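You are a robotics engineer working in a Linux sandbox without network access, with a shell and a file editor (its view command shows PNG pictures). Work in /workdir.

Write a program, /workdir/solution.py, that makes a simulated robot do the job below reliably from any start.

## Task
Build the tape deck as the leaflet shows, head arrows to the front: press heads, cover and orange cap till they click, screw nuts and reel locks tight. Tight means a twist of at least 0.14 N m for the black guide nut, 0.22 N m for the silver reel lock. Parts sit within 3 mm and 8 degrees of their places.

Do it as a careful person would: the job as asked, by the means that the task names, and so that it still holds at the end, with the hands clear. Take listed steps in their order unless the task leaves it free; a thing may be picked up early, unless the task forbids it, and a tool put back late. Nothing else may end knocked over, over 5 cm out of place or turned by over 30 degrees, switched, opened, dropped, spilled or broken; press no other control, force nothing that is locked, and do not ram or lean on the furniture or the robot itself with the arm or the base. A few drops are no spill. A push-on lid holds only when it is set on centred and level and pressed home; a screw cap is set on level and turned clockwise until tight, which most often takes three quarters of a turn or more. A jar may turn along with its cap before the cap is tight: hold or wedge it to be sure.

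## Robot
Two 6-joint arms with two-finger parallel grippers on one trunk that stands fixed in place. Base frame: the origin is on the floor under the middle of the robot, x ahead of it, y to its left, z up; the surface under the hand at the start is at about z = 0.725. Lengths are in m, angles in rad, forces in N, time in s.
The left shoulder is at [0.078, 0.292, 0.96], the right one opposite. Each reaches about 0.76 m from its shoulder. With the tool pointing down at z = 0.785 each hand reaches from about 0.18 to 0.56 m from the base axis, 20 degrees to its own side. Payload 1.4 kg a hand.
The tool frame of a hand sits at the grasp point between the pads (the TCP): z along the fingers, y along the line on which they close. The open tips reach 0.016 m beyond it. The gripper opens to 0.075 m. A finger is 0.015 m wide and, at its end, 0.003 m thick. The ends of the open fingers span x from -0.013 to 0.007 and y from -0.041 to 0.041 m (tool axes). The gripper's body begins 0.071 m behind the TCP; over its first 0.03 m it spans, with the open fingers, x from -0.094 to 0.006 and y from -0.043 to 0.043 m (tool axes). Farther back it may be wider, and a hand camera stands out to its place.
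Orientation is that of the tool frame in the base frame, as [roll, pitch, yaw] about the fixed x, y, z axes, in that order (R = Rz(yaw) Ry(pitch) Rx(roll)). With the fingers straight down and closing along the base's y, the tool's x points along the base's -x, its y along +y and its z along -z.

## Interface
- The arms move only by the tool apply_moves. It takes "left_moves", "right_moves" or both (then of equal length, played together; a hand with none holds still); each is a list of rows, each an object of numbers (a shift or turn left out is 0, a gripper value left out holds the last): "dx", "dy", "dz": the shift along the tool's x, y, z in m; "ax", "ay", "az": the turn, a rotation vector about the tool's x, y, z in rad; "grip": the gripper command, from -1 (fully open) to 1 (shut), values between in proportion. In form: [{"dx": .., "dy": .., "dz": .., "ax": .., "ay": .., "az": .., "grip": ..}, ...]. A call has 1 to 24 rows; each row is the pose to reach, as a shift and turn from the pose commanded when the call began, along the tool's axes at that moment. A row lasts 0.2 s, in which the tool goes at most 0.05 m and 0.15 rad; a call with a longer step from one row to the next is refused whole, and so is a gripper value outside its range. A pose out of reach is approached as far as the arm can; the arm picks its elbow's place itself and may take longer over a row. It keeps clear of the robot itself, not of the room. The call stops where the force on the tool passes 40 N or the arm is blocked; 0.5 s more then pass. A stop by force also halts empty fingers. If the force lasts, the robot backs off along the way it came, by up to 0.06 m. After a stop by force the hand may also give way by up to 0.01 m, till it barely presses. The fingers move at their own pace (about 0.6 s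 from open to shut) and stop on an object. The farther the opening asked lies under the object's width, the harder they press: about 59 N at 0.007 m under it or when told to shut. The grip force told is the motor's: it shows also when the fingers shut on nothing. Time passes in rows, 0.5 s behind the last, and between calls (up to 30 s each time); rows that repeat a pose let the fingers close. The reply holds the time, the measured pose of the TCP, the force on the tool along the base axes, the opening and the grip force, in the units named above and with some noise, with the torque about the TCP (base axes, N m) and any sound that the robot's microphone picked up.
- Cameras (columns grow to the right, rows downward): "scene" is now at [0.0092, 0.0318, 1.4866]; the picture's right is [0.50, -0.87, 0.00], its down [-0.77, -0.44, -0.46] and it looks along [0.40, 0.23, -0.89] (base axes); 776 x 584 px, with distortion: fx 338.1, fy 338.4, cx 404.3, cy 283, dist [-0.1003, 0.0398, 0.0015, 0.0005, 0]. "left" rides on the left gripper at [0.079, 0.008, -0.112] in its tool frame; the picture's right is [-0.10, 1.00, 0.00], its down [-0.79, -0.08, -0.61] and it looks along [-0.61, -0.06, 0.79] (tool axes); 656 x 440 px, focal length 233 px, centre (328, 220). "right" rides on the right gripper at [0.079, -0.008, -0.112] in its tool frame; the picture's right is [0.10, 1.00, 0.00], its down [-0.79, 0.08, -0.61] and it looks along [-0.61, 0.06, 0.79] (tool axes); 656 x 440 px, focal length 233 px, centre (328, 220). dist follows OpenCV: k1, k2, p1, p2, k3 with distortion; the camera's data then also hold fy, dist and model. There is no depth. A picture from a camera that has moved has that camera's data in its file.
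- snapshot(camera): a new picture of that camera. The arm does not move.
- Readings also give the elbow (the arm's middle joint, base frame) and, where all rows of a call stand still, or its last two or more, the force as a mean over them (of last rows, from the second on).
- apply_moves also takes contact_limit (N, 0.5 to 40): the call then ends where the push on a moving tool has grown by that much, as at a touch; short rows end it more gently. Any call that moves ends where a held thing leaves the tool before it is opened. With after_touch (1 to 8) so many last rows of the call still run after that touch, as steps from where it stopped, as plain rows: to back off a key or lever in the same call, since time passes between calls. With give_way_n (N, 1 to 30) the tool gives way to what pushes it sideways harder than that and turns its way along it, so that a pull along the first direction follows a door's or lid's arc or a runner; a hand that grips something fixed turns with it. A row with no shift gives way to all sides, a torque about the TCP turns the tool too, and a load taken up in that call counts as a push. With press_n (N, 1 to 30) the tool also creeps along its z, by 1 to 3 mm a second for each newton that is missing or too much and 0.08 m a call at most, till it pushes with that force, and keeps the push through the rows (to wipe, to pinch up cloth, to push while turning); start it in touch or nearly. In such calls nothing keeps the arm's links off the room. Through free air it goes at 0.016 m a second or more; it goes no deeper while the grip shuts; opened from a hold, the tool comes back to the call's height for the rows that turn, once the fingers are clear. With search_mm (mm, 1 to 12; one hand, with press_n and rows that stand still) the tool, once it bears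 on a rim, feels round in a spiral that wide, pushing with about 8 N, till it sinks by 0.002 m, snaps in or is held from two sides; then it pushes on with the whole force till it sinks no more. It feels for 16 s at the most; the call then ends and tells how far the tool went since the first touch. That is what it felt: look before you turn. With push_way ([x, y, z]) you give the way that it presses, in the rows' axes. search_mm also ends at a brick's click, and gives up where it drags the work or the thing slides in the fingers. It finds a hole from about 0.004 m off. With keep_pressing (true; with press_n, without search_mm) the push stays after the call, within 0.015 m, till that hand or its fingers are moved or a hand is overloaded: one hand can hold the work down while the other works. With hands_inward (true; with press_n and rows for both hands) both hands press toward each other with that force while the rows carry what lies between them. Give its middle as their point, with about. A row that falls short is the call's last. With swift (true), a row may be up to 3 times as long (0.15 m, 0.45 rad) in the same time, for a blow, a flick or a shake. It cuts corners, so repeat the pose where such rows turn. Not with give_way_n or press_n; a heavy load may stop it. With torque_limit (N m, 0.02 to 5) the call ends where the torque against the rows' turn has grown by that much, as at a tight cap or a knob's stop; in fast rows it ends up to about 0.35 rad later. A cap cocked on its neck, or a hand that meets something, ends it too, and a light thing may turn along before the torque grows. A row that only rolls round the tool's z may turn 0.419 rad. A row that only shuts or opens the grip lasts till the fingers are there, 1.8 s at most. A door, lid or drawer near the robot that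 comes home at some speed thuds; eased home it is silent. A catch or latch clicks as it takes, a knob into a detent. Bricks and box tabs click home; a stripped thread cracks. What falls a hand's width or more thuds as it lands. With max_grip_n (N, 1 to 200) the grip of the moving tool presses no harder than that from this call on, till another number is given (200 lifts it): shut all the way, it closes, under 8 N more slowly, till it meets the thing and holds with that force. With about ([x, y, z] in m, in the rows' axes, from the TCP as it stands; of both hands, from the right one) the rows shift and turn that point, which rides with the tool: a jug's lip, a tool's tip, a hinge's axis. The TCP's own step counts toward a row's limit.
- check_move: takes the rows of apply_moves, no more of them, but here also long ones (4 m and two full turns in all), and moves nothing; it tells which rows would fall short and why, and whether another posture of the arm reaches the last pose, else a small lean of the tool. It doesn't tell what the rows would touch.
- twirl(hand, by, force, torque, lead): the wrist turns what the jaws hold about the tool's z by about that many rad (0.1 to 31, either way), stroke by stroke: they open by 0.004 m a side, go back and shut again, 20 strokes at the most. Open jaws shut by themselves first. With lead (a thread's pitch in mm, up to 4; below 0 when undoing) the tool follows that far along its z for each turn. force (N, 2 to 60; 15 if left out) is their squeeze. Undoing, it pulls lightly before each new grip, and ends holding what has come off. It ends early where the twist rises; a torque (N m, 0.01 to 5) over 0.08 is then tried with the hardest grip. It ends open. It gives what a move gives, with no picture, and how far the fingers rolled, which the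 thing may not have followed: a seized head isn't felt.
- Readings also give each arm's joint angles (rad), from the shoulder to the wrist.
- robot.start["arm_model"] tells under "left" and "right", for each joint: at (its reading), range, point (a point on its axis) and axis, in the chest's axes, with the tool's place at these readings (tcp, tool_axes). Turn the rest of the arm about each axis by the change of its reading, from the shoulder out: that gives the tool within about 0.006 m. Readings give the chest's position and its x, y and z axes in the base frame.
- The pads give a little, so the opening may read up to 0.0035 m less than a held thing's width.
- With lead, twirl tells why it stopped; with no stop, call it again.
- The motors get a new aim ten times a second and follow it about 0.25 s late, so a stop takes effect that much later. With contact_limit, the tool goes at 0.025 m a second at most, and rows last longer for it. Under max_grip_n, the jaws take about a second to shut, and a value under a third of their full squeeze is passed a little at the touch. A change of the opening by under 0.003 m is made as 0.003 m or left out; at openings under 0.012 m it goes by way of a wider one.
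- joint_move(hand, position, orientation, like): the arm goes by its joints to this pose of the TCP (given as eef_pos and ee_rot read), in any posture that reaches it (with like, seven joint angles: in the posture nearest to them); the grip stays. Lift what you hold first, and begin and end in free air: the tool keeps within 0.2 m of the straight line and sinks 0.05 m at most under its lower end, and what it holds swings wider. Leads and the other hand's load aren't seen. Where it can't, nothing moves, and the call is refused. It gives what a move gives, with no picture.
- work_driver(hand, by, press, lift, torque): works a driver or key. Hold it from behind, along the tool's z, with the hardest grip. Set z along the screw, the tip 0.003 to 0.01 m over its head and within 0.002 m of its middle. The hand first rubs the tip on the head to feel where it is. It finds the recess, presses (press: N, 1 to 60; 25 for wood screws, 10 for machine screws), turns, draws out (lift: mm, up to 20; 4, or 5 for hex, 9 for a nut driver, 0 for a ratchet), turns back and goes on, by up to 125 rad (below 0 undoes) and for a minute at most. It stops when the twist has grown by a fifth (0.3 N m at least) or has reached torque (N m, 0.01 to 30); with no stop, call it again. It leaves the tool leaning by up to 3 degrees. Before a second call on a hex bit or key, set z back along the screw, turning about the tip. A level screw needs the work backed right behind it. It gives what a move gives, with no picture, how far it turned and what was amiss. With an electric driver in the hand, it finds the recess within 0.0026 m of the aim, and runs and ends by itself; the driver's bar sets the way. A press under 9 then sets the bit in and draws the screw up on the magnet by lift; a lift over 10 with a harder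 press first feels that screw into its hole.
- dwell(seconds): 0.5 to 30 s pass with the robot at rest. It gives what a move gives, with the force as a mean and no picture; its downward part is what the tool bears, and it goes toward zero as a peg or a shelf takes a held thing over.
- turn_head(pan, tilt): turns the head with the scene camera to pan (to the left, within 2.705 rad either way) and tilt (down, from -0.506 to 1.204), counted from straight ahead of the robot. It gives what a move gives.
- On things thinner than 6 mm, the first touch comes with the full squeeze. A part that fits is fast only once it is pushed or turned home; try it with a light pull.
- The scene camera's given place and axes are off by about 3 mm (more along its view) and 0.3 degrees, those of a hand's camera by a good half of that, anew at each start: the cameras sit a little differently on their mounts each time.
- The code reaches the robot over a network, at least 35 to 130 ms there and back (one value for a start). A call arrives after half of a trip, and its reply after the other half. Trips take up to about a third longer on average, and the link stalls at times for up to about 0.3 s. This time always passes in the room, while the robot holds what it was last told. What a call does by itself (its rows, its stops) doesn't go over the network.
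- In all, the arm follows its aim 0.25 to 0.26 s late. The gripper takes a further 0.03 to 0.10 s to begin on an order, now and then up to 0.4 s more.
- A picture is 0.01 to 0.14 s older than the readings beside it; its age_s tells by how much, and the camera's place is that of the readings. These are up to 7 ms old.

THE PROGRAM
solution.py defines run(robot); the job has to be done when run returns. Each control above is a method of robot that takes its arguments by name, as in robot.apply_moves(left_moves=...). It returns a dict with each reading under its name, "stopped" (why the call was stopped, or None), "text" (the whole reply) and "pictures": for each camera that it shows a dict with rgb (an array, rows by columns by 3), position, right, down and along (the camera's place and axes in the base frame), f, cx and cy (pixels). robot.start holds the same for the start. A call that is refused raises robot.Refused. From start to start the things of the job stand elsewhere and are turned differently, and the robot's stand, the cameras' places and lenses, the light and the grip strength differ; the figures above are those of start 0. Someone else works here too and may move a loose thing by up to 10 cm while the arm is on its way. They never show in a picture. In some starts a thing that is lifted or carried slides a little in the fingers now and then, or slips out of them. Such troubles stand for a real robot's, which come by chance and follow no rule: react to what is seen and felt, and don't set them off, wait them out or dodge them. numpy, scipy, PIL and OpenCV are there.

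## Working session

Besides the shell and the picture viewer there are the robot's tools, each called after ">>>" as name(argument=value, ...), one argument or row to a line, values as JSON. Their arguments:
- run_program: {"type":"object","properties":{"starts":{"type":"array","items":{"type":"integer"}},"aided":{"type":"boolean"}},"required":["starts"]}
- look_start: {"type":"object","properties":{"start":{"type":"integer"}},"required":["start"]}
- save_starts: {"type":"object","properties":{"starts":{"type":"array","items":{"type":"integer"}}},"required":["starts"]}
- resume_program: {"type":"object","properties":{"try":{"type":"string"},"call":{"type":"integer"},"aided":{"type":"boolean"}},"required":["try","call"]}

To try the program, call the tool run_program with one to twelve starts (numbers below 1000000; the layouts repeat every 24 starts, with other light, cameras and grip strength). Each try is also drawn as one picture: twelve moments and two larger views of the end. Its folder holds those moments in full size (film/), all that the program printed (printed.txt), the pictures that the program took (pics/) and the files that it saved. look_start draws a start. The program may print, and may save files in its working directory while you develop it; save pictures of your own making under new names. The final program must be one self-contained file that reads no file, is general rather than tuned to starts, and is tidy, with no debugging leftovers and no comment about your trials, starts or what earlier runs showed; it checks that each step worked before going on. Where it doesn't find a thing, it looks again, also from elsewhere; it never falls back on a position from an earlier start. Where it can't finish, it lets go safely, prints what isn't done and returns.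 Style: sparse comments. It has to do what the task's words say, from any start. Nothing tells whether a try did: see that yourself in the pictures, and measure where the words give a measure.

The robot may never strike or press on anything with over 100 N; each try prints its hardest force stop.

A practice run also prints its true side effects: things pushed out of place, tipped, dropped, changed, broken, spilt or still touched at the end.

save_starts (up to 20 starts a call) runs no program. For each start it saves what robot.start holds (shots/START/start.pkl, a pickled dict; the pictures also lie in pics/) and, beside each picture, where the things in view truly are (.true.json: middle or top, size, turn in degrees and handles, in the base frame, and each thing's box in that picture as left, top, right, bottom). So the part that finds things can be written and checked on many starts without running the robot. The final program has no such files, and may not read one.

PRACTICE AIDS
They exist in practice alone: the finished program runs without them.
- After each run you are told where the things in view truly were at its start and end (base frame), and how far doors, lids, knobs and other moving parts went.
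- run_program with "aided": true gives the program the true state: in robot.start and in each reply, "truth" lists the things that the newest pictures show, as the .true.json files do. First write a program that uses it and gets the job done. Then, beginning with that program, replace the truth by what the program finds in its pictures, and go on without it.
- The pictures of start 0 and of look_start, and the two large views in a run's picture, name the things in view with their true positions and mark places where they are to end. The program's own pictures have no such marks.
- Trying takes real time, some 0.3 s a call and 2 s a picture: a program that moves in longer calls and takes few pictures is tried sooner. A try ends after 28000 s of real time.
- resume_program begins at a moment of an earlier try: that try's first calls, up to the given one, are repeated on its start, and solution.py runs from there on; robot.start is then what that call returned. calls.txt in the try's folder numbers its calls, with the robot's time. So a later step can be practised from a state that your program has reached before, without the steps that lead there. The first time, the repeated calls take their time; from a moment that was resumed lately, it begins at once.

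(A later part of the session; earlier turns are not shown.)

>>> run_program(
  starts=[7,11,12,22,1,3,8,2,5,6,15,23],
  aided=true,
)

```text
start 7: the program ran to its end; ended at 1726 s after 770 calls; force stops 3, the hardest at 40 N; side effects: none; picture: runs/021_start7/film.png
truly, at the start (base frame, m): bare tape deck middle [0.51, 0.27, 0.784], turned -90.0 degrees; brass spacer middle [0.322, 0.658, 0.73], turned 99.0 degrees; guide roller middle [0.356, 0.542, 0.733], turned -62.0 degrees; brass spacer middle [0.305, -0.128, 0.73], turned -46.0 degrees; guide roller middle [0.317, 0.062, 0.733], turned 118.0 degrees; capstan sleeve middle [0.453, 0.058, 0.748], turned -90.0 degrees; rubber pinch roller middle [0.464, 0.007, 0.744], turned -87.0 degrees; full silver reel middle [0.605, 0.538, 0.748], turned -90.0 degrees; empty gold reel middle [0.605, 0.002, 0.748], turned -90.0 degrees; black guide nut middle [0.398, 0.591, 0.743], turned -90.0 degrees; silver reel lock middle [0.456, 0.602, 0.744], turned 125.0 degrees; black guide nut middle [0.398, -0.051, 0.743], turned -90.0 degrees; silver reel lock middle [0.455, -0.052, 0.744], turned -90.0 degrees; black erase head middle [0.51, 0.537, 0.747], turned -78.0 degrees; red record head middle [0.513, 0.605, 0.747], turned 164.0 degrees; green playback head middle [0.51, 0.485, 0.747], turned -82.0 degrees
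truly, at the end (base frame, m): bare tape deck middle [0.51, 0.27, 0.784], turned -90.0 degrees; guide roller middle [0.438, 0.4, 0.805], turned -68.0 degrees; guide roller middle [0.437, 0.14, 0.805], turned 133.0 degrees; capstan sleeve middle [0.452, 0.214, 0.804], turned -61.0 degrees; rubber pinch roller middle [0.423, 0.207, 0.804], turned -72.0 degrees; full silver reel middle [0.555, 0.354, 0.81], turned -121.0 degrees; empty gold reel middle [0.555, 0.188, 0.81], turned -93.0 degrees; black guide nut middle [0.438, 0.401, 0.82], turned -144.0 degrees; silver reel lock middle [0.555, 0.353, 0.828], turned 144.0 degrees; black guide nut middle [0.438, 0.141, 0.82], turned -107.0 degrees; silver reel lock middle [0.555, 0.187, 0.828], turned -77.0 degrees; head cover middle [0.44, 0.301, 0.807], turned -90.0 degrees; orange roller cap middle [0.424, 0.207, 0.817], turned -134.0 degrees
head cover: a pose is out of reach
head cover: stopped in row 7 (left hand): the held thing left the tool; the commanded pose is now the measured one
guide roller: it is not between the fingers
silver reel lock: stopped in row 22 (left hand): the force on the tool passed its limit at 40 N (the readings are from after the stop); the commanded pose is now the measured one
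silver reel lock: stopped in row 8 (left hand): the force on the tool passed its limit at 40 N (the readings are from after the stop); the commanded pose is now the measured one
silver reel lock: stopped in row 4 (left hand): the held thing left the tool; the commanded pose is now the measured one
failed []
todo 0

start 11: the program ran to its end; ended at 1599 s after 722 calls; force stops 0; side effects: none; picture: runs/021_start11/film.png
truly, at the start (base frame, m): bare tape deck middle [0.491, 0.364, 0.782], turned 0.0 degrees; brass spacer middle [0.308, 0.518, 0.73], turned 2.0 degrees; guide roller middle [0.302, 0.657, 0.733], turned 51.0 degrees; brass spacer middle [0.274, 0.132, 0.73], turned -105.0 degrees; guide roller middle [0.347, 0.155, 0.733], turned 81.0 degrees; capstan sleeve middle [0.453, 0.108, 0.748], turned -90.0 degrees; rubber pinch roller middle [0.457, 0.151, 0.744], turned 116.0 degrees; full silver reel middle [0.605, 0.588, 0.748], turned -90.0 degrees; empty gold reel middle [0.605, 0.052, 0.748], turned -90.0 degrees; black guide nut middle [0.398, 0.641, 0.743], turned -90.0 degrees; silver reel lock middle [0.455, 0.642, 0.744], turned -90.0 degrees; black guide nut middle [0.398, -0.001, 0.743], turned -90.0 degrees; silver reel lock middle [0.455, -0.002, 0.744], turned -90.0 degrees; black erase head middle [0.51, 0.587, 0.747], turned -78.0 degrees; red record head middle [0.51, 0.639, 0.747], turned -105.0 degrees; green playback head middle [0.51, 0.535, 0.747], turned -82.0 degrees
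truly, at the end (base frame, m): bare tape deck middle [0.49, 0.364, 0.782], turned 0.0 degrees; brass spacer middle [0.619, 0.291, 0.792], turned -87.0 degrees; guide roller middle [0.619, 0.291, 0.805], turned -9.0 degrees; guide roller middle [0.359, 0.293, 0.801], turned 80.0 degrees; capstan sleeve middle [0.546, 0.305, 0.803], turned 29.0 degrees; rubber pinch roller middle [0.553, 0.278, 0.803], turned 103.0 degrees; full silver reel middle [0.407, 0.41, 0.807], turned -105.0 degrees; empty gold reel middle [0.573, 0.409, 0.809], turned -46.0 degrees; black guide nut middle [0.619, 0.291, 0.82], turned -108.0 degrees; silver reel lock middle [0.407, 0.409, 0.825], turned 139.0 degrees; black guide nut middle [0.359, 0.293, 0.816], turned -90.0 degrees; silver reel lock middle [0.573, 0.408, 0.828], turned -59.0 degrees; head cover middle [0.459, 0.294, 0.804], turned 0.0 degrees; orange roller cap middle [0.553, 0.277, 0.816], turned 6.0 degrees
head cover: test drop
failed []
todo 0

start 12: the program ran to its end; ended at 1646 s after 823 calls; force stops 0; side effects: none; picture: runs/021_start12/film.png
truly, at the start (base frame, m): bare tape deck middle [0.51, 0.27, 0.784], turned -90.0 degrees; brass spacer middle [0.372, 0.52, 0.742], turned -153.0 degrees; guide roller middle [0.32, 0.623, 0.733], turned 146.0 degrees; brass spacer middle [0.327, -0.117, 0.73], turned 52.0 degrees; guide roller middle [0.3, 0.007, 0.733], turned -112.0 degrees; capstan sleeve middle [0.464, 0.044, 0.748], turned 38.0 degrees; rubber pinch roller middle [0.453, 0.007, 0.744], turned -90.0 degrees; full silver reel middle [0.605, 0.538, 0.748], turned -90.0 degrees; empty gold reel middle [0.605, 0.002, 0.748], turned -90.0 degrees; black guide nut middle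 [0.398, 0.591, 0.743], turned -90.0 degrees; silver reel lock middle [0.455, 0.592, 0.744], turned -90.0 degrees; black guide nut middle [0.398, -0.051, 0.743], turned -90.0 degrees; silver reel lock middle [0.455, -0.052, 0.744], turned -90.0 degrees; black erase head middle [0.51, 0.537, 0.747], turned -78.0 degrees; red record head middle [0.51, 0.589, 0.747], turned -105.0 degrees; green playback head middle [0.51, 0.485, 0.747], turned -82.0 degrees
truly, at the end (base frame, m): bare tape deck middle [0.51, 0.27, 0.784], turned -90.0 degrees; guide roller middle [0.438, 0.4, 0.805], turned 117.0 degrees; guide roller middle [0.438, 0.14, 0.805], turned -80.0 degrees; capstan sleeve middle [0.452, 0.214, 0.804], turned 143.0 degrees; rubber pinch roller middle [0.424, 0.206, 0.804], turned -45.0 degrees; full silver reel middle [0.555, 0.353, 0.81], turned -106.0 degrees; empty gold reel middle [0.555, 0.187, 0.81], turned -106.0 degrees; black guide nut middle [0.438, 0.4, 0.82], turned -90.0 degrees; silver reel lock middle [0.555, 0.353, 0.828], turned -149.0 degrees; black guide nut middle [0.438, 0.14, 0.82], turned -120.0 degrees; silver reel lock middle [0.555, 0.187, 0.828], turned -77.0 degrees; head cover middle [0.44, 0.3, 0.807], turned -90.0 degrees; orange roller cap middle [0.424, 0.206, 0.817], turned -134.0 degrees
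head cover: test drop
black guide nut: left hand out of reach, approached as far as the arm can
silver reel lock: left hand out of reach, approached as far as the arm can
silver reel lock: left hand out of reach, approached as far as the arm can
silver reel lock: left hand out of reach, approached as far as the arm can
silver reel lock: left hand out of reach, approached as far as the arm can
silver reel lock: left hand out of reach, approached as far as the arm can
silver reel lock: left hand out of reach, approached as far as the arm can
failed []
todo 0

start 22: the program ran to its end; ended at 757 s after 169 calls; force stops 0; side effects: none; picture: runs/021_start22/film.png
truly, at the start (base frame, m): bare tape deck middle [0.508, 0.336, 0.784], turned -7.0 degrees; brass spacer middle [0.272, 0.482, 0.73], turned 61.0 degrees; guide roller middle [0.316, 0.583, 0.733], turned 138.0 degrees; brass spacer middle [0.357, 0.092, 0.73], turned -139.0 degrees; guide roller middle [0.309, 0.098, 0.733], turned -47.0 degrees; capstan sleeve middle [0.505, 0.137, 0.748], turned -97.0 degrees; rubber pinch roller middle [0.453, 0.057, 0.744], turned -90.0 degrees; full silver reel middle [0.605, 0.588, 0.748], turned -90.0 degrees; empty gold reel middle [0.605, 0.052, 0.748], turned -90.0 degrees; black guide nut middle [0.379, 0.633, 0.743], turned 83.0 degrees; silver reel lock middle [0.455, 0.642, 0.744], turned -90.0 degrees; black guide nut middle [0.397, -0.013, 0.743], turned -97.0 degrees; silver reel lock middle [0.455, -0.002, 0.744], turned -90.0 degrees; black erase head middle [0.51, 0.587, 0.747], turned -78.0 degrees; red record head middle [0.51, 0.639, 0.747], turned -105.0 degrees; green playback head middle [0.51, 0.535, 0.747],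 turned -82.0 degrees
truly, at the end (base frame, m): bare tape deck middle [0.508, 0.336, 0.784], turned -7.0 degrees; brass spacer middle [0.272, 0.482, 0.73], turned 61.0 degrees; guide roller middle [0.316, 0.583, 0.733], turned 138.0 degrees; brass spacer middle [0.357, 0.092, 0.73], turned -139.0 degrees; guide roller middle [0.309, 0.098, 0.733], turned -47.0 degrees; capstan sleeve middle [0.505, 0.137, 0.748], turned -97.0 degrees; rubber pinch roller middle [0.453, 0.057, 0.744], turned -90.0 degrees; full silver reel middle [0.605, 0.588, 0.748], turned -90.0 degrees; empty gold reel middle [0.605, 0.052, 0.748], turned -90.0 degrees; black guide nut middle [0.379, 0.633, 0.743], turned 83.0 degrees; silver reel lock middle [0.455, 0.642, 0.744], turned -90.0 degrees; black guide nut middle [0.397, -0.013, 0.743], turned -97.0 degrees; silver reel lock middle [0.455, -0.002, 0.744], turned -90.0 degrees; head cover middle [0.483, 0.043, 0.759], turned -84.0 degrees; orange roller cap middle [0.453, 0.56, 0.743], turned -90.0 degrees; blue synth plug middle [0.474, -0.076, 0.744], turned 0.0 degrees
head cover: test drop
line 1474, in go
    stopped = self.arm.go(**options)
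  File "solution.py", line 1138, in go
    stopped = self.read(self.robot.apply_moves(**{self.side + "_moves": rows}, **options))
                        ~~~~~~~~~~~~~~~~~~~~~~^^^^^^^^^^^^^^^^^^^^^^^^^^^^^^^^^^^^^^^^^^^
  File "solution.py", line 2072, in g
    if s.clock > CAP_ or _time.process_time() > 450: raise TimeoutError('dev cap')
                                                     ^^^^^^^^^^^^^^^^^^^^^^^^^^^^^
TimeoutError: dev cap

start 1: the program ran to its end; ended at 680 s after 139 calls; force stops 0; side effects: none; picture: runs/021_start1/film.png
truly, at the start (base frame, m): bare tape deck middle [0.51, 0.27, 0.784], turned -90.0 degrees; brass spacer middle [0.376, 0.509, 0.742], turned 116.0 degrees; guide roller middle [0.319, 0.615, 0.733], turned -6.0 degrees; brass spacer middle [0.408, -0.009, 0.742], turned -150.0 degrees; guide roller middle [0.324, -0.045, 0.733], turned -148.0 degrees; capstan sleeve middle [0.453, 0.058, 0.748], turned -90.0 degrees; rubber pinch roller middle [0.453, 0.007, 0.744], turned -90.0 degrees; full silver reel middle [0.605, 0.538, 0.748], turned -90.0 degrees; empty gold reel middle [0.605, 0.002, 0.748], turned -90.0 degrees; black guide nut middle [0.398, 0.591, 0.743], turned -90.0 degrees; silver reel lock middle [0.455, 0.592, 0.744], turned -90.0 degrees; black guide nut middle [0.398, -0.051, 0.743], turned -90.0 degrees; silver reel lock middle [0.455, -0.052, 0.744], turned -90.0 degrees; black erase head middle [0.499, 0.538, 0.747], turned 1.0 degrees; red record head middle [0.51, 0.589, 0.747], turned -105.0 degrees; green playback head middle [0.51, 0.485, 0.747], turned -82.0 degrees
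truly, at the end (base frame, m): bare tape deck middle [0.51, 0.27, 0.784], turned -90.0 degrees; brass spacer middle [0.376, 0.509, 0.742], turned 116.0 degrees; guide roller middle [0.319, 0.615, 0.733], turned -6.0 degrees; brass spacer middle [0.408, -0.009, 0.742], turned -150.0 degrees; guide roller middle [0.324, -0.045, 0.733], turned -148.0 degrees; rubber pinch roller middle [0.453, 0.007, 0.744], turned -90.0 degrees; full silver reel middle [0.605, 0.538, 0.748], turned -90.0 degrees; empty gold reel middle [0.605, 0.002, 0.748], turned -90.0 degrees; black guide nut middle [0.398, 0.591, 0.743], turned -90.0 degrees; silver reel lock middle [0.455, 0.592, 0.744], turned -90.0 degrees; black guide nut middle [0.398, -0.051, 0.743], turned -90.0 degrees; silver reel lock middle [0.455, -0.052, 0.744], turned -90.0 degrees; head cover middle [0.554, 0.006, 0.758], turned -58.0 degrees; orange roller cap middle [0.453, 0.51, 0.743], turned -90.0 degrees; red synth plug middle [0.4, -0.126, 0.744], turned 0.0 degrees; red synth plug middle [0.437, -0.126, 0.744], turned 0.0 degrees
head cover: test drop
line 1474, in go
    stopped = self.arm.go(**options)
  File "solution.py", line 1138, in go
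    stopped = self.read(self.robot.apply_moves(**{self.side + "_moves": rows}, **options))
                        ~~~~~~~~~~~~~~~~~~~~~~^^^^^^^^^^^^^^^^^^^^^^^^^^^^^^^^^^^^^^^^^^^
  File "solution.py", line 2072, in g
    if s.clock > CAP_ or _time.process_time() > 450: raise TimeoutError('dev cap')
                                                     ^^^^^^^^^^^^^^^^^^^^^^^^^^^^^
TimeoutError: dev cap

start 3: the program ran to its end; ended at 1512 s after 657 calls; force stops 0; side effects: none; picture: runs/021_start3/film.png
truly, at the start (base frame, m): bare tape deck middle [0.51, 0.27, 0.784], turned -90.0 degrees; brass spacer middle [0.359, 0.599, 0.73], turned 143.0 degrees; guide roller middle [0.315, 0.643, 0.733], turned 24.0 degrees; brass spacer middle [0.374, 0.057, 0.742], turned 159.0 degrees; guide roller middle [0.342, -0.031, 0.733], turned -35.0 degrees; capstan sleeve middle [0.655, 0.094, 0.748], turned 96.0 degrees; rubber pinch roller middle [0.453, 0.007, 0.744], turned -90.0 degrees; full silver reel middle [0.605, 0.538, 0.748], turned -90.0 degrees; empty gold reel middle [0.605, 0.002, 0.748], turned -90.0 degrees; black guide nut middle [0.398, 0.591, 0.743], turned -90.0 degrees; silver reel lock middle [0.455, 0.592, 0.744], turned -90.0 degrees; black guide nut middle [0.407, -0.041, 0.743], turned -105.0 degrees; silver reel lock middle [0.455, -0.052, 0.744], turned -90.0 degrees; black erase head middle [0.51, 0.537, 0.747], turned -78.0 degrees; red record head middle [0.51, 0.589, 0.747], turned -105.0 degrees; green playback head middle [0.505, 0.472, 0.747], turned 89.0 degrees
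truly, at the end (base frame, m): bare tape deck middle [0.51, 0.27, 0.784], turned -90.0 degrees; guide roller middle [0.438, 0.4, 0.805], turned -2.0 degrees; guide roller middle [0.438, 0.14, 0.805], turned -50.0 degrees; capstan sleeve middle [0.452, 0.214, 0.804], turned 126.0 degrees; rubber pinch roller middle [0.424, 0.206, 0.804], turned -75.0 degrees; full silver reel middle [0.556, 0.353, 0.81], turned -120.0 degrees; empty gold reel middle [0.555, 0.187, 0.81], turned -75.0 degrees; black guide nut middle [0.438, 0.4, 0.82], turned -90.0 degrees; silver reel lock middle [0.555, 0.353, 0.828], turned -74.0 degrees; black guide nut middle [0.438, 0.14, 0.82], turned -106.0 degrees; silver reel lock middle [0.555, 0.187, 0.828], turned -79.0 degrees; head cover middle [0.44, 0.3, 0.807], turned -90.0 degrees; orange roller cap middle [0.424, 0.206, 0.817], turned -129.0 degrees
failed []
todo 0

start 8: the program ran to its end; ended at 1899 s after 779 calls; force stops 0; side effects: none; picture: runs/021_start8/film.png
truly, at the start (base frame, m): bare tape deck middle [0.51, 0.27, 0.784], turned -90.0 degrees; brass spacer middle [0.299, 0.459, 0.73], turned -175.0 degrees; guide roller middle [0.315, 0.602, 0.733], turned -24.0 degrees; brass spacer middle [0.326, -0.141, 0.73], turned 46.0 degrees; guide roller middle [0.315, -0.091, 0.733], turned 19.0 degrees; capstan sleeve middle [0.654, 0.1, 0.748], turned -77.0 degrees; rubber pinch roller middle [0.453, 0.007, 0.744], turned -90.0 degrees; full silver reel middle [0.605, 0.538, 0.748], turned -90.0 degrees; empty gold reel middle [0.605, 0.002, 0.748], turned -90.0 degrees; black guide nut middle [0.398, 0.591, 0.743], turned -90.0 degrees; silver reel lock middle [0.455, 0.592, 0.744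], turned -90.0 degrees; black guide nut middle [0.398, -0.051, 0.743], turned -90.0 degrees; silver reel lock middle [0.455, -0.052, 0.744], turned -90.0 degrees; black erase head middle [0.494, 0.534, 0.747], turned 107.0 degrees; red record head middle [0.51, 0.589, 0.747], turned -105.0 degrees; green playback head middle [0.51, 0.485, 0.747], turned -82.0 degrees
truly, at the end (base frame, m): bare tape deck middle [0.51, 0.27, 0.784], turned -90.0 degrees; guide roller middle [0.438, 0.401, 0.805], turned -69.0 degrees; guide roller middle [0.438, 0.14, 0.805], turned 48.0 degrees; capstan sleeve middle [0.452, 0.214, 0.804], turned -65.0 degrees; rubber pinch roller middle [0.424, 0.206, 0.804], turned -60.0 degrees; full silver reel middle [0.555, 0.353, 0.81], turned -120.0 degrees; empty gold reel middle [0.555, 0.187, 0.81], turned -90.0 degrees; black guide nut middle [0.438, 0.4, 0.82], turned -90.0 degrees; silver reel lock middle [0.555, 0.353, 0.828], turned -89.0 degrees; black guide nut middle [0.438, 0.14, 0.82], turned -90.0 degrees; silver reel lock middle [0.555, 0.187, 0.828], turned -75.0 degrees; head cover middle [0.44, 0.3, 0.807], turned -90.0 degrees; orange roller cap middle [0.424, 0.206, 0.817], turned -135.0 degrees
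capstan sleeve: the fingers do not get a good hold of it
capstan sleeve: the fingers do not get a good hold of it
failed []
todo 0

start 2: the program ran to its end; ended at 784 s after 196 calls; force stops 0; side effects: none; picture: runs/021_start2/film.png
truly, at the start (base frame, m): bare tape deck middle [0.51, 0.27, 0.784], turned -90.0 degrees; brass spacer middle [0.408, 0.706, 0.73], turned 107.0 degrees; guide roller middle [0.348, 0.506, 0.738], turned 94.0 degrees; brass spacer middle [0.314, 0.059, 0.73], turned 112.0 degrees; guide roller middle [0.352, -0.111, 0.733], turned 88.0 degrees; capstan sleeve middle [0.453, 0.058, 0.748], turned -90.0 degrees; rubber pinch roller middle [0.453, 0.007, 0.744], turned -90.0 degrees; full silver reel middle [0.605, 0.538, 0.748], turned -90.0 degrees; empty gold reel middle [0.605, 0.002, 0.748], turned -90.0 degrees; black guide nut middle [0.398, 0.591, 0.743], turned -90.0 degrees; silver reel lock middle [0.455, 0.592, 0.744], turned -90.0 degrees; black guide nut middle [0.398, -0.051, 0.743], turned -90.0 degrees; silver reel lock middle [0.455, -0.052, 0.744], turned -90.0 degrees; black erase head middle [0.51, 0.537, 0.747], turned -78.0 degrees; red record head middle [0.51, 0.589, 0.747], turned -105.0 degrees; green playback head middle [0.51, 0.485, 0.747], turned -82.0 degrees
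truly, at the end (base frame, m): bare tape deck middle [0.51, 0.27, 0.784], turned -90.0 degrees; brass spacer middle [0.408, 0.706, 0.73], turned 107.0 degrees; guide roller middle [0.348, 0.506, 0.738], turned 94.0 degrees; brass spacer middle [0.314, 0.059, 0.73], turned 112.0 degrees; guide roller middle [0.352, -0.111, 0.733], turned 88.0 degrees; capstan sleeve middle [0.45, 0.058, 0.749], turned -90.0 degrees; rubber pinch roller middle [0.453, 0.007, 0.744], turned -90.0 degrees; full silver reel middle [0.605, 0.538, 0.748], turned -90.0 degrees; empty gold reel middle [0.605, 0.002, 0.748], turned -90.0 degrees; black guide nut middle [0.398, 0.591, 0.743], turned -90.0 degrees; silver reel lock middle [0.455, 0.592, 0.744], turned -90.0 degrees; black guide nut middle [0.398, -0.051, 0.743], turned -90.0 degrees; silver reel lock middle [0.455, -0.052, 0.744], turned -90.0 degrees; black erase head middle [0.44, 0.33, 0.803], turned -90.0 degrees; red record head middle [0.44, 0.3, 0.804], turned -89.0 degrees; green playback head middle [0.44, 0.27, 0.804], turned -90.0 degrees
head cover: stopped in row 9 (left hand): the held thing left the tool; the commanded pose is now the measured one
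line 1474, in go
    stopped = self.arm.go(**options)
  File "solution.py", line 1138, in go
    stopped = self.read(self.robot.apply_moves(**{self.side + "_moves": rows}, **options))
                        ~~~~~~~~~~~~~~~~~~~~~~^^^^^^^^^^^^^^^^^^^^^^^^^^^^^^^^^^^^^^^^^^^
  File "solution.py", line 2072, in g
    if s.clock > CAP_ or _time.process_time() > 450: raise TimeoutError('dev cap')
                                                     ^^^^^^^^^^^^^^^^^^^^^^^^^^^^^
TimeoutError: dev cap

start 5: the program ran to its end; ended at 1560 s after 695 calls; force stops 0; side effects: none; picture: runs/021_start5/film.png
truly, at the start (base frame, m): bare tape deck middle [0.51, 0.27, 0.784], turned -90.0 degrees; brass spacer middle [0.314, 0.553, 0.73], turned 166.0 degrees; guide roller middle [0.351, 0.525, 0.738], turned -89.0 degrees; brass spacer middle [0.213, 0.077, 0.73], turned 47.0 degrees; guide roller middle [0.353, -0.051, 0.733], turned -83.0 degrees; capstan sleeve middle [0.453, 0.058, 0.748], turned -90.0 degrees; rubber pinch roller middle [0.453, 0.007, 0.744], turned -90.0 degrees; full silver reel middle [0.605, 0.538, 0.748], turned -90.0 degrees; empty gold reel middle [0.605, 0.002, 0.748], turned -90.0 degrees; black guide nut middle [0.384, 0.607, 0.743], turned 178.0 degrees; silver reel lock middle [0.455, 0.592, 0.744], turned -90.0 degrees; black guide nut middle [0.398, -0.051, 0.743], turned -90.0 degrees; silver reel lock middle [0.455, -0.052, 0.744], turned -90.0 degrees; black erase head middle [0.51, 0.537, 0.747], turned -78.0 degrees; red record head middle [0.51, 0.589, 0.747], turned -105.0 degrees; green playback head middle [0.51, 0.485, 0.747], turned -82.0 degrees
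truly, at the end (base frame, m): bare tape deck middle [0.51, 0.27, 0.784], turned -90.0 degrees; guide roller middle [0.438, 0.4, 0.805], turned 31.0 degrees; guide roller middle [0.437, 0.14, 0.805], turned -112.0 degrees; capstan sleeve middle [0.452, 0.215, 0.804], turned 0.0 degrees; rubber pinch roller middle [0.424, 0.206, 0.804], turned -60.0 degrees; full silver reel middle [0.555, 0.353, 0.81], turned -120.0 degrees; empty gold reel middle [0.555, 0.187, 0.81], turned -98.0 degrees; black guide nut middle [0.438, 0.4, 0.82], turned 149.0 degrees; silver reel lock middle [0.555, 0.353, 0.828], turned -106.0 degrees; black guide nut middle [0.438, 0.14, 0.82], turned -120.0 degrees; silver reel lock middle [0.555, 0.187, 0.828], turned -90.0 degrees; head cover middle [0.44, 0.3, 0.807], turned -90.0 degrees; orange roller cap middle [0.424, 0.206, 0.817], turned -124.0 degrees
orange roller cap: it is not between the fingers
failed []
todo 0

start 6: the program ran to its end; ended at 1547 s after 715 calls; force stops 0; side effects: none; picture: runs/021_start6/film.png
truly, at the start (base frame, m): bare tape deck middle [0.51, 0.32, 0.784], turned -90.0 degrees; brass spacer middle [0.327, 0.492, 0.73], turned -29.0 degrees; guide roller middle [0.342, 0.706, 0.733], turned -29.0 degrees; brass spacer middle [0.215, 0.094, 0.73], turned -135.0 degrees; guide roller middle [0.36, 0.046, 0.74], turned -92.0 degrees; capstan sleeve middle [0.453, 0.108, 0.748], turned -90.0 degrees; rubber pinch roller middle [0.453, 0.057, 0.744], turned -90.0 degrees; full silver reel middle [0.605, 0.588, 0.748], turned -90.0 degrees; empty gold reel middle [0.605, 0.052, 0.748], turned -90.0 degrees; black guide nut middle [0.398, 0.641, 0.743], turned -90.0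 degrees; silver reel lock middle [0.455, 0.642, 0.744], turned -90.0 degrees; black guide nut middle [0.398, -0.001, 0.743], turned -90.0 degrees; silver reel lock middle [0.455, -0.002, 0.744], turned -90.0 degrees; black erase head middle [0.51, 0.587, 0.747], turned -78.0 degrees; red record head middle [0.514, 0.624, 0.747], turned 96.0 degrees; green playback head middle [0.51, 0.535, 0.747], turned -82.0 degrees
truly, at the end (base frame, m): bare tape deck middle [0.51, 0.32, 0.784], turned -90.0 degrees; guide roller middle [0.438, 0.45, 0.805], turned 17.0 degrees; guide roller middle [0.438, 0.19, 0.805], turned -104.0 degrees; capstan sleeve middle [0.452, 0.264, 0.804], turned -62.0 degrees; rubber pinch roller middle [0.423, 0.256, 0.804], turned -75.0 degrees; full silver reel middle [0.555, 0.403, 0.81], turned -105.0 degrees; empty gold reel middle [0.555, 0.237, 0.81], turned -120.0 degrees; black guide nut middle [0.438, 0.45, 0.82], turned -59.0 degrees; silver reel lock middle [0.555, 0.403, 0.828], turned -161.0 degrees; black guide nut middle [0.438, 0.19, 0.82], turned -53.0 degrees; silver reel lock middle [0.555, 0.237, 0.828], turned -12.0 degrees; green playback head middle [0.44, 0.32, 0.803], turned -89.0 degrees; head cover middle [0.44, 0.35, 0.807], turned -90.0 degrees; orange roller cap middle [0.424, 0.256, 0.817], turned -135.0 degrees
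empty gold reel: stopped in row 8 (left hand): the held thing left the tool; the commanded pose is now the measured one
failed []
todo 0

start 15: the program ran to its end; ended at 1481 s after 679 calls; force stops 0; side effects: none; picture: runs/021_start15/film.png
truly, at the start (base frame, m): bare tape deck middle [0.51, 0.27, 0.784], turned -90.0 degrees; brass spacer middle [0.238, 0.655, 0.73], turned 37.0 degrees; guide roller middle [0.323, 0.441, 0.733], turned 48.0 degrees; brass spacer middle [0.361, -0.085, 0.73], turned -141.0 degrees; guide roller middle [0.347, 0.021, 0.738], turned -88.0 degrees; capstan sleeve middle [0.453, 0.058, 0.748], turned -90.0 degrees; rubber pinch roller middle [0.453, 0.007, 0.744], turned -90.0 degrees; full silver reel middle [0.605, 0.538, 0.748], turned -90.0 degrees; empty gold reel middle [0.605, 0.002, 0.748], turned -90.0 degrees; black guide nut middle [0.398, 0.591, 0.743], turned -90.0 degrees; silver reel lock middle [0.455, 0.592, 0.744], turned -90.0 degrees; black guide nut middle [0.406, -0.042, 0.743], turned -28.0 degrees; silver reel lock middle [0.455, -0.052, 0.744], turned -90.0 degrees; black erase head middle [0.51, 0.537, 0.747], turned -78.0 degrees; red record head middle [0.51, 0.589, 0.747], turned -105.0 degrees; green playback head middle [0.51, 0.485, 0.747], turned -82.0 degrees
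truly, at the end (base frame, m): bare tape deck middle [0.51, 0.27, 0.784], turned -90.0 degrees; guide roller middle [0.438, 0.4, 0.805], turned 2.0 degrees; guide roller middle [0.437, 0.14, 0.805], turned -150.0 degrees; capstan sleeve middle [0.452, 0.214, 0.804], turned -32.0 degrees; rubber pinch roller middle [0.424, 0.206, 0.804], turned -135.0 degrees; full silver reel middle [0.555, 0.353, 0.81], turned -120.0 degrees; empty gold reel middle [0.555, 0.187, 0.81], turned -90.0 degrees; black guide nut middle [0.438, 0.4, 0.82], turned -90.0 degrees; silver reel lock middle [0.555, 0.353, 0.828], turned -148.0 degrees; black guide nut middle [0.438, 0.14, 0.82], turned -28.0 degrees; silver reel lock middle [0.555, 0.187, 0.828], turned -73.0 degrees; head cover middle [0.44, 0.3, 0.807], turned -90.0 degrees; orange roller cap middle [0.424, 0.206, 0.817], turned -134.0 degrees
failed []
todo 0

start 23: the program ran to its end; ended at 1740 s after 760 calls; force stops 0; side effects: none; picture: runs/021_start23/film.png
truly, at the start (base frame, m): bare tape deck middle [0.558, 0.231, 0.784], turned 176.0 degrees; brass spacer middle [0.217, 0.353, 0.73], turned 16.0 degrees; guide roller middle [0.397, 0.624, 0.733], turned -46.0 degrees; brass spacer middle [0.384, 0.045, 0.73], turned -147.0 degrees; guide roller middle [0.359, -0.081, 0.733], turned 147.0 degrees; capstan sleeve middle [0.503, 0.008, 0.748], turned -90.0 degrees; rubber pinch roller middle [0.503, -0.043, 0.744], turned -90.0 degrees; full silver reel middle [0.655, 0.488, 0.748], turned -90.0 degrees; empty gold reel middle [0.655, -0.048, 0.748], turned -90.0 degrees; black guide nut middle [0.448, 0.541, 0.743], turned -90.0 degrees; silver reel lock middle [0.505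, 0.542, 0.744], turned -90.0 degrees; black guide nut middle [0.448, -0.101, 0.743], turned -90.0 degrees; silver reel lock middle [0.505, -0.102, 0.744], turned -90.0 degrees; black erase head middle [0.56, 0.487, 0.747], turned -78.0 degrees; red record head middle [0.56, 0.539, 0.747], turned -105.0 degrees; green playback head middle [0.56, 0.435, 0.747], turned -82.0 degrees
truly, at the end (base frame, m): bare tape deck middle [0.558, 0.231, 0.784], turned 176.0 degrees; guide roller middle [0.692, 0.295, 0.805], turned -95.0 degrees; guide roller middle [0.432, 0.311, 0.805], turned -96.0 degrees; capstan sleeve middle [0.506, 0.292, 0.804], turned -48.0 degrees; rubber pinch roller middle [0.499, 0.321, 0.804], turned -91.0 degrees; full silver reel middle [0.638, 0.181, 0.81], turned -125.0 degrees; empty gold reel middle [0.473, 0.191, 0.81], turned -80.0 degrees; black guide nut middle [0.692, 0.295, 0.82], turned -79.0 degrees; silver reel lock middle [0.472, 0.191, 0.828], turned 134.0 degrees; black guide nut middle [0.433, 0.311, 0.82], turned -49.0 degrees; silver reel lock middle [0.638, 0.181, 0.828], turned -38.0 degrees; green playback head middle [0.563, 0.301, 0.804], turned 177.0 degrees; head cover middle [0.592, 0.299, 0.807], turned -4.0 degrees; orange roller cap middle [0.5, 0.321, 0.817], turned -122.0 degrees
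failed []
todo 0
```

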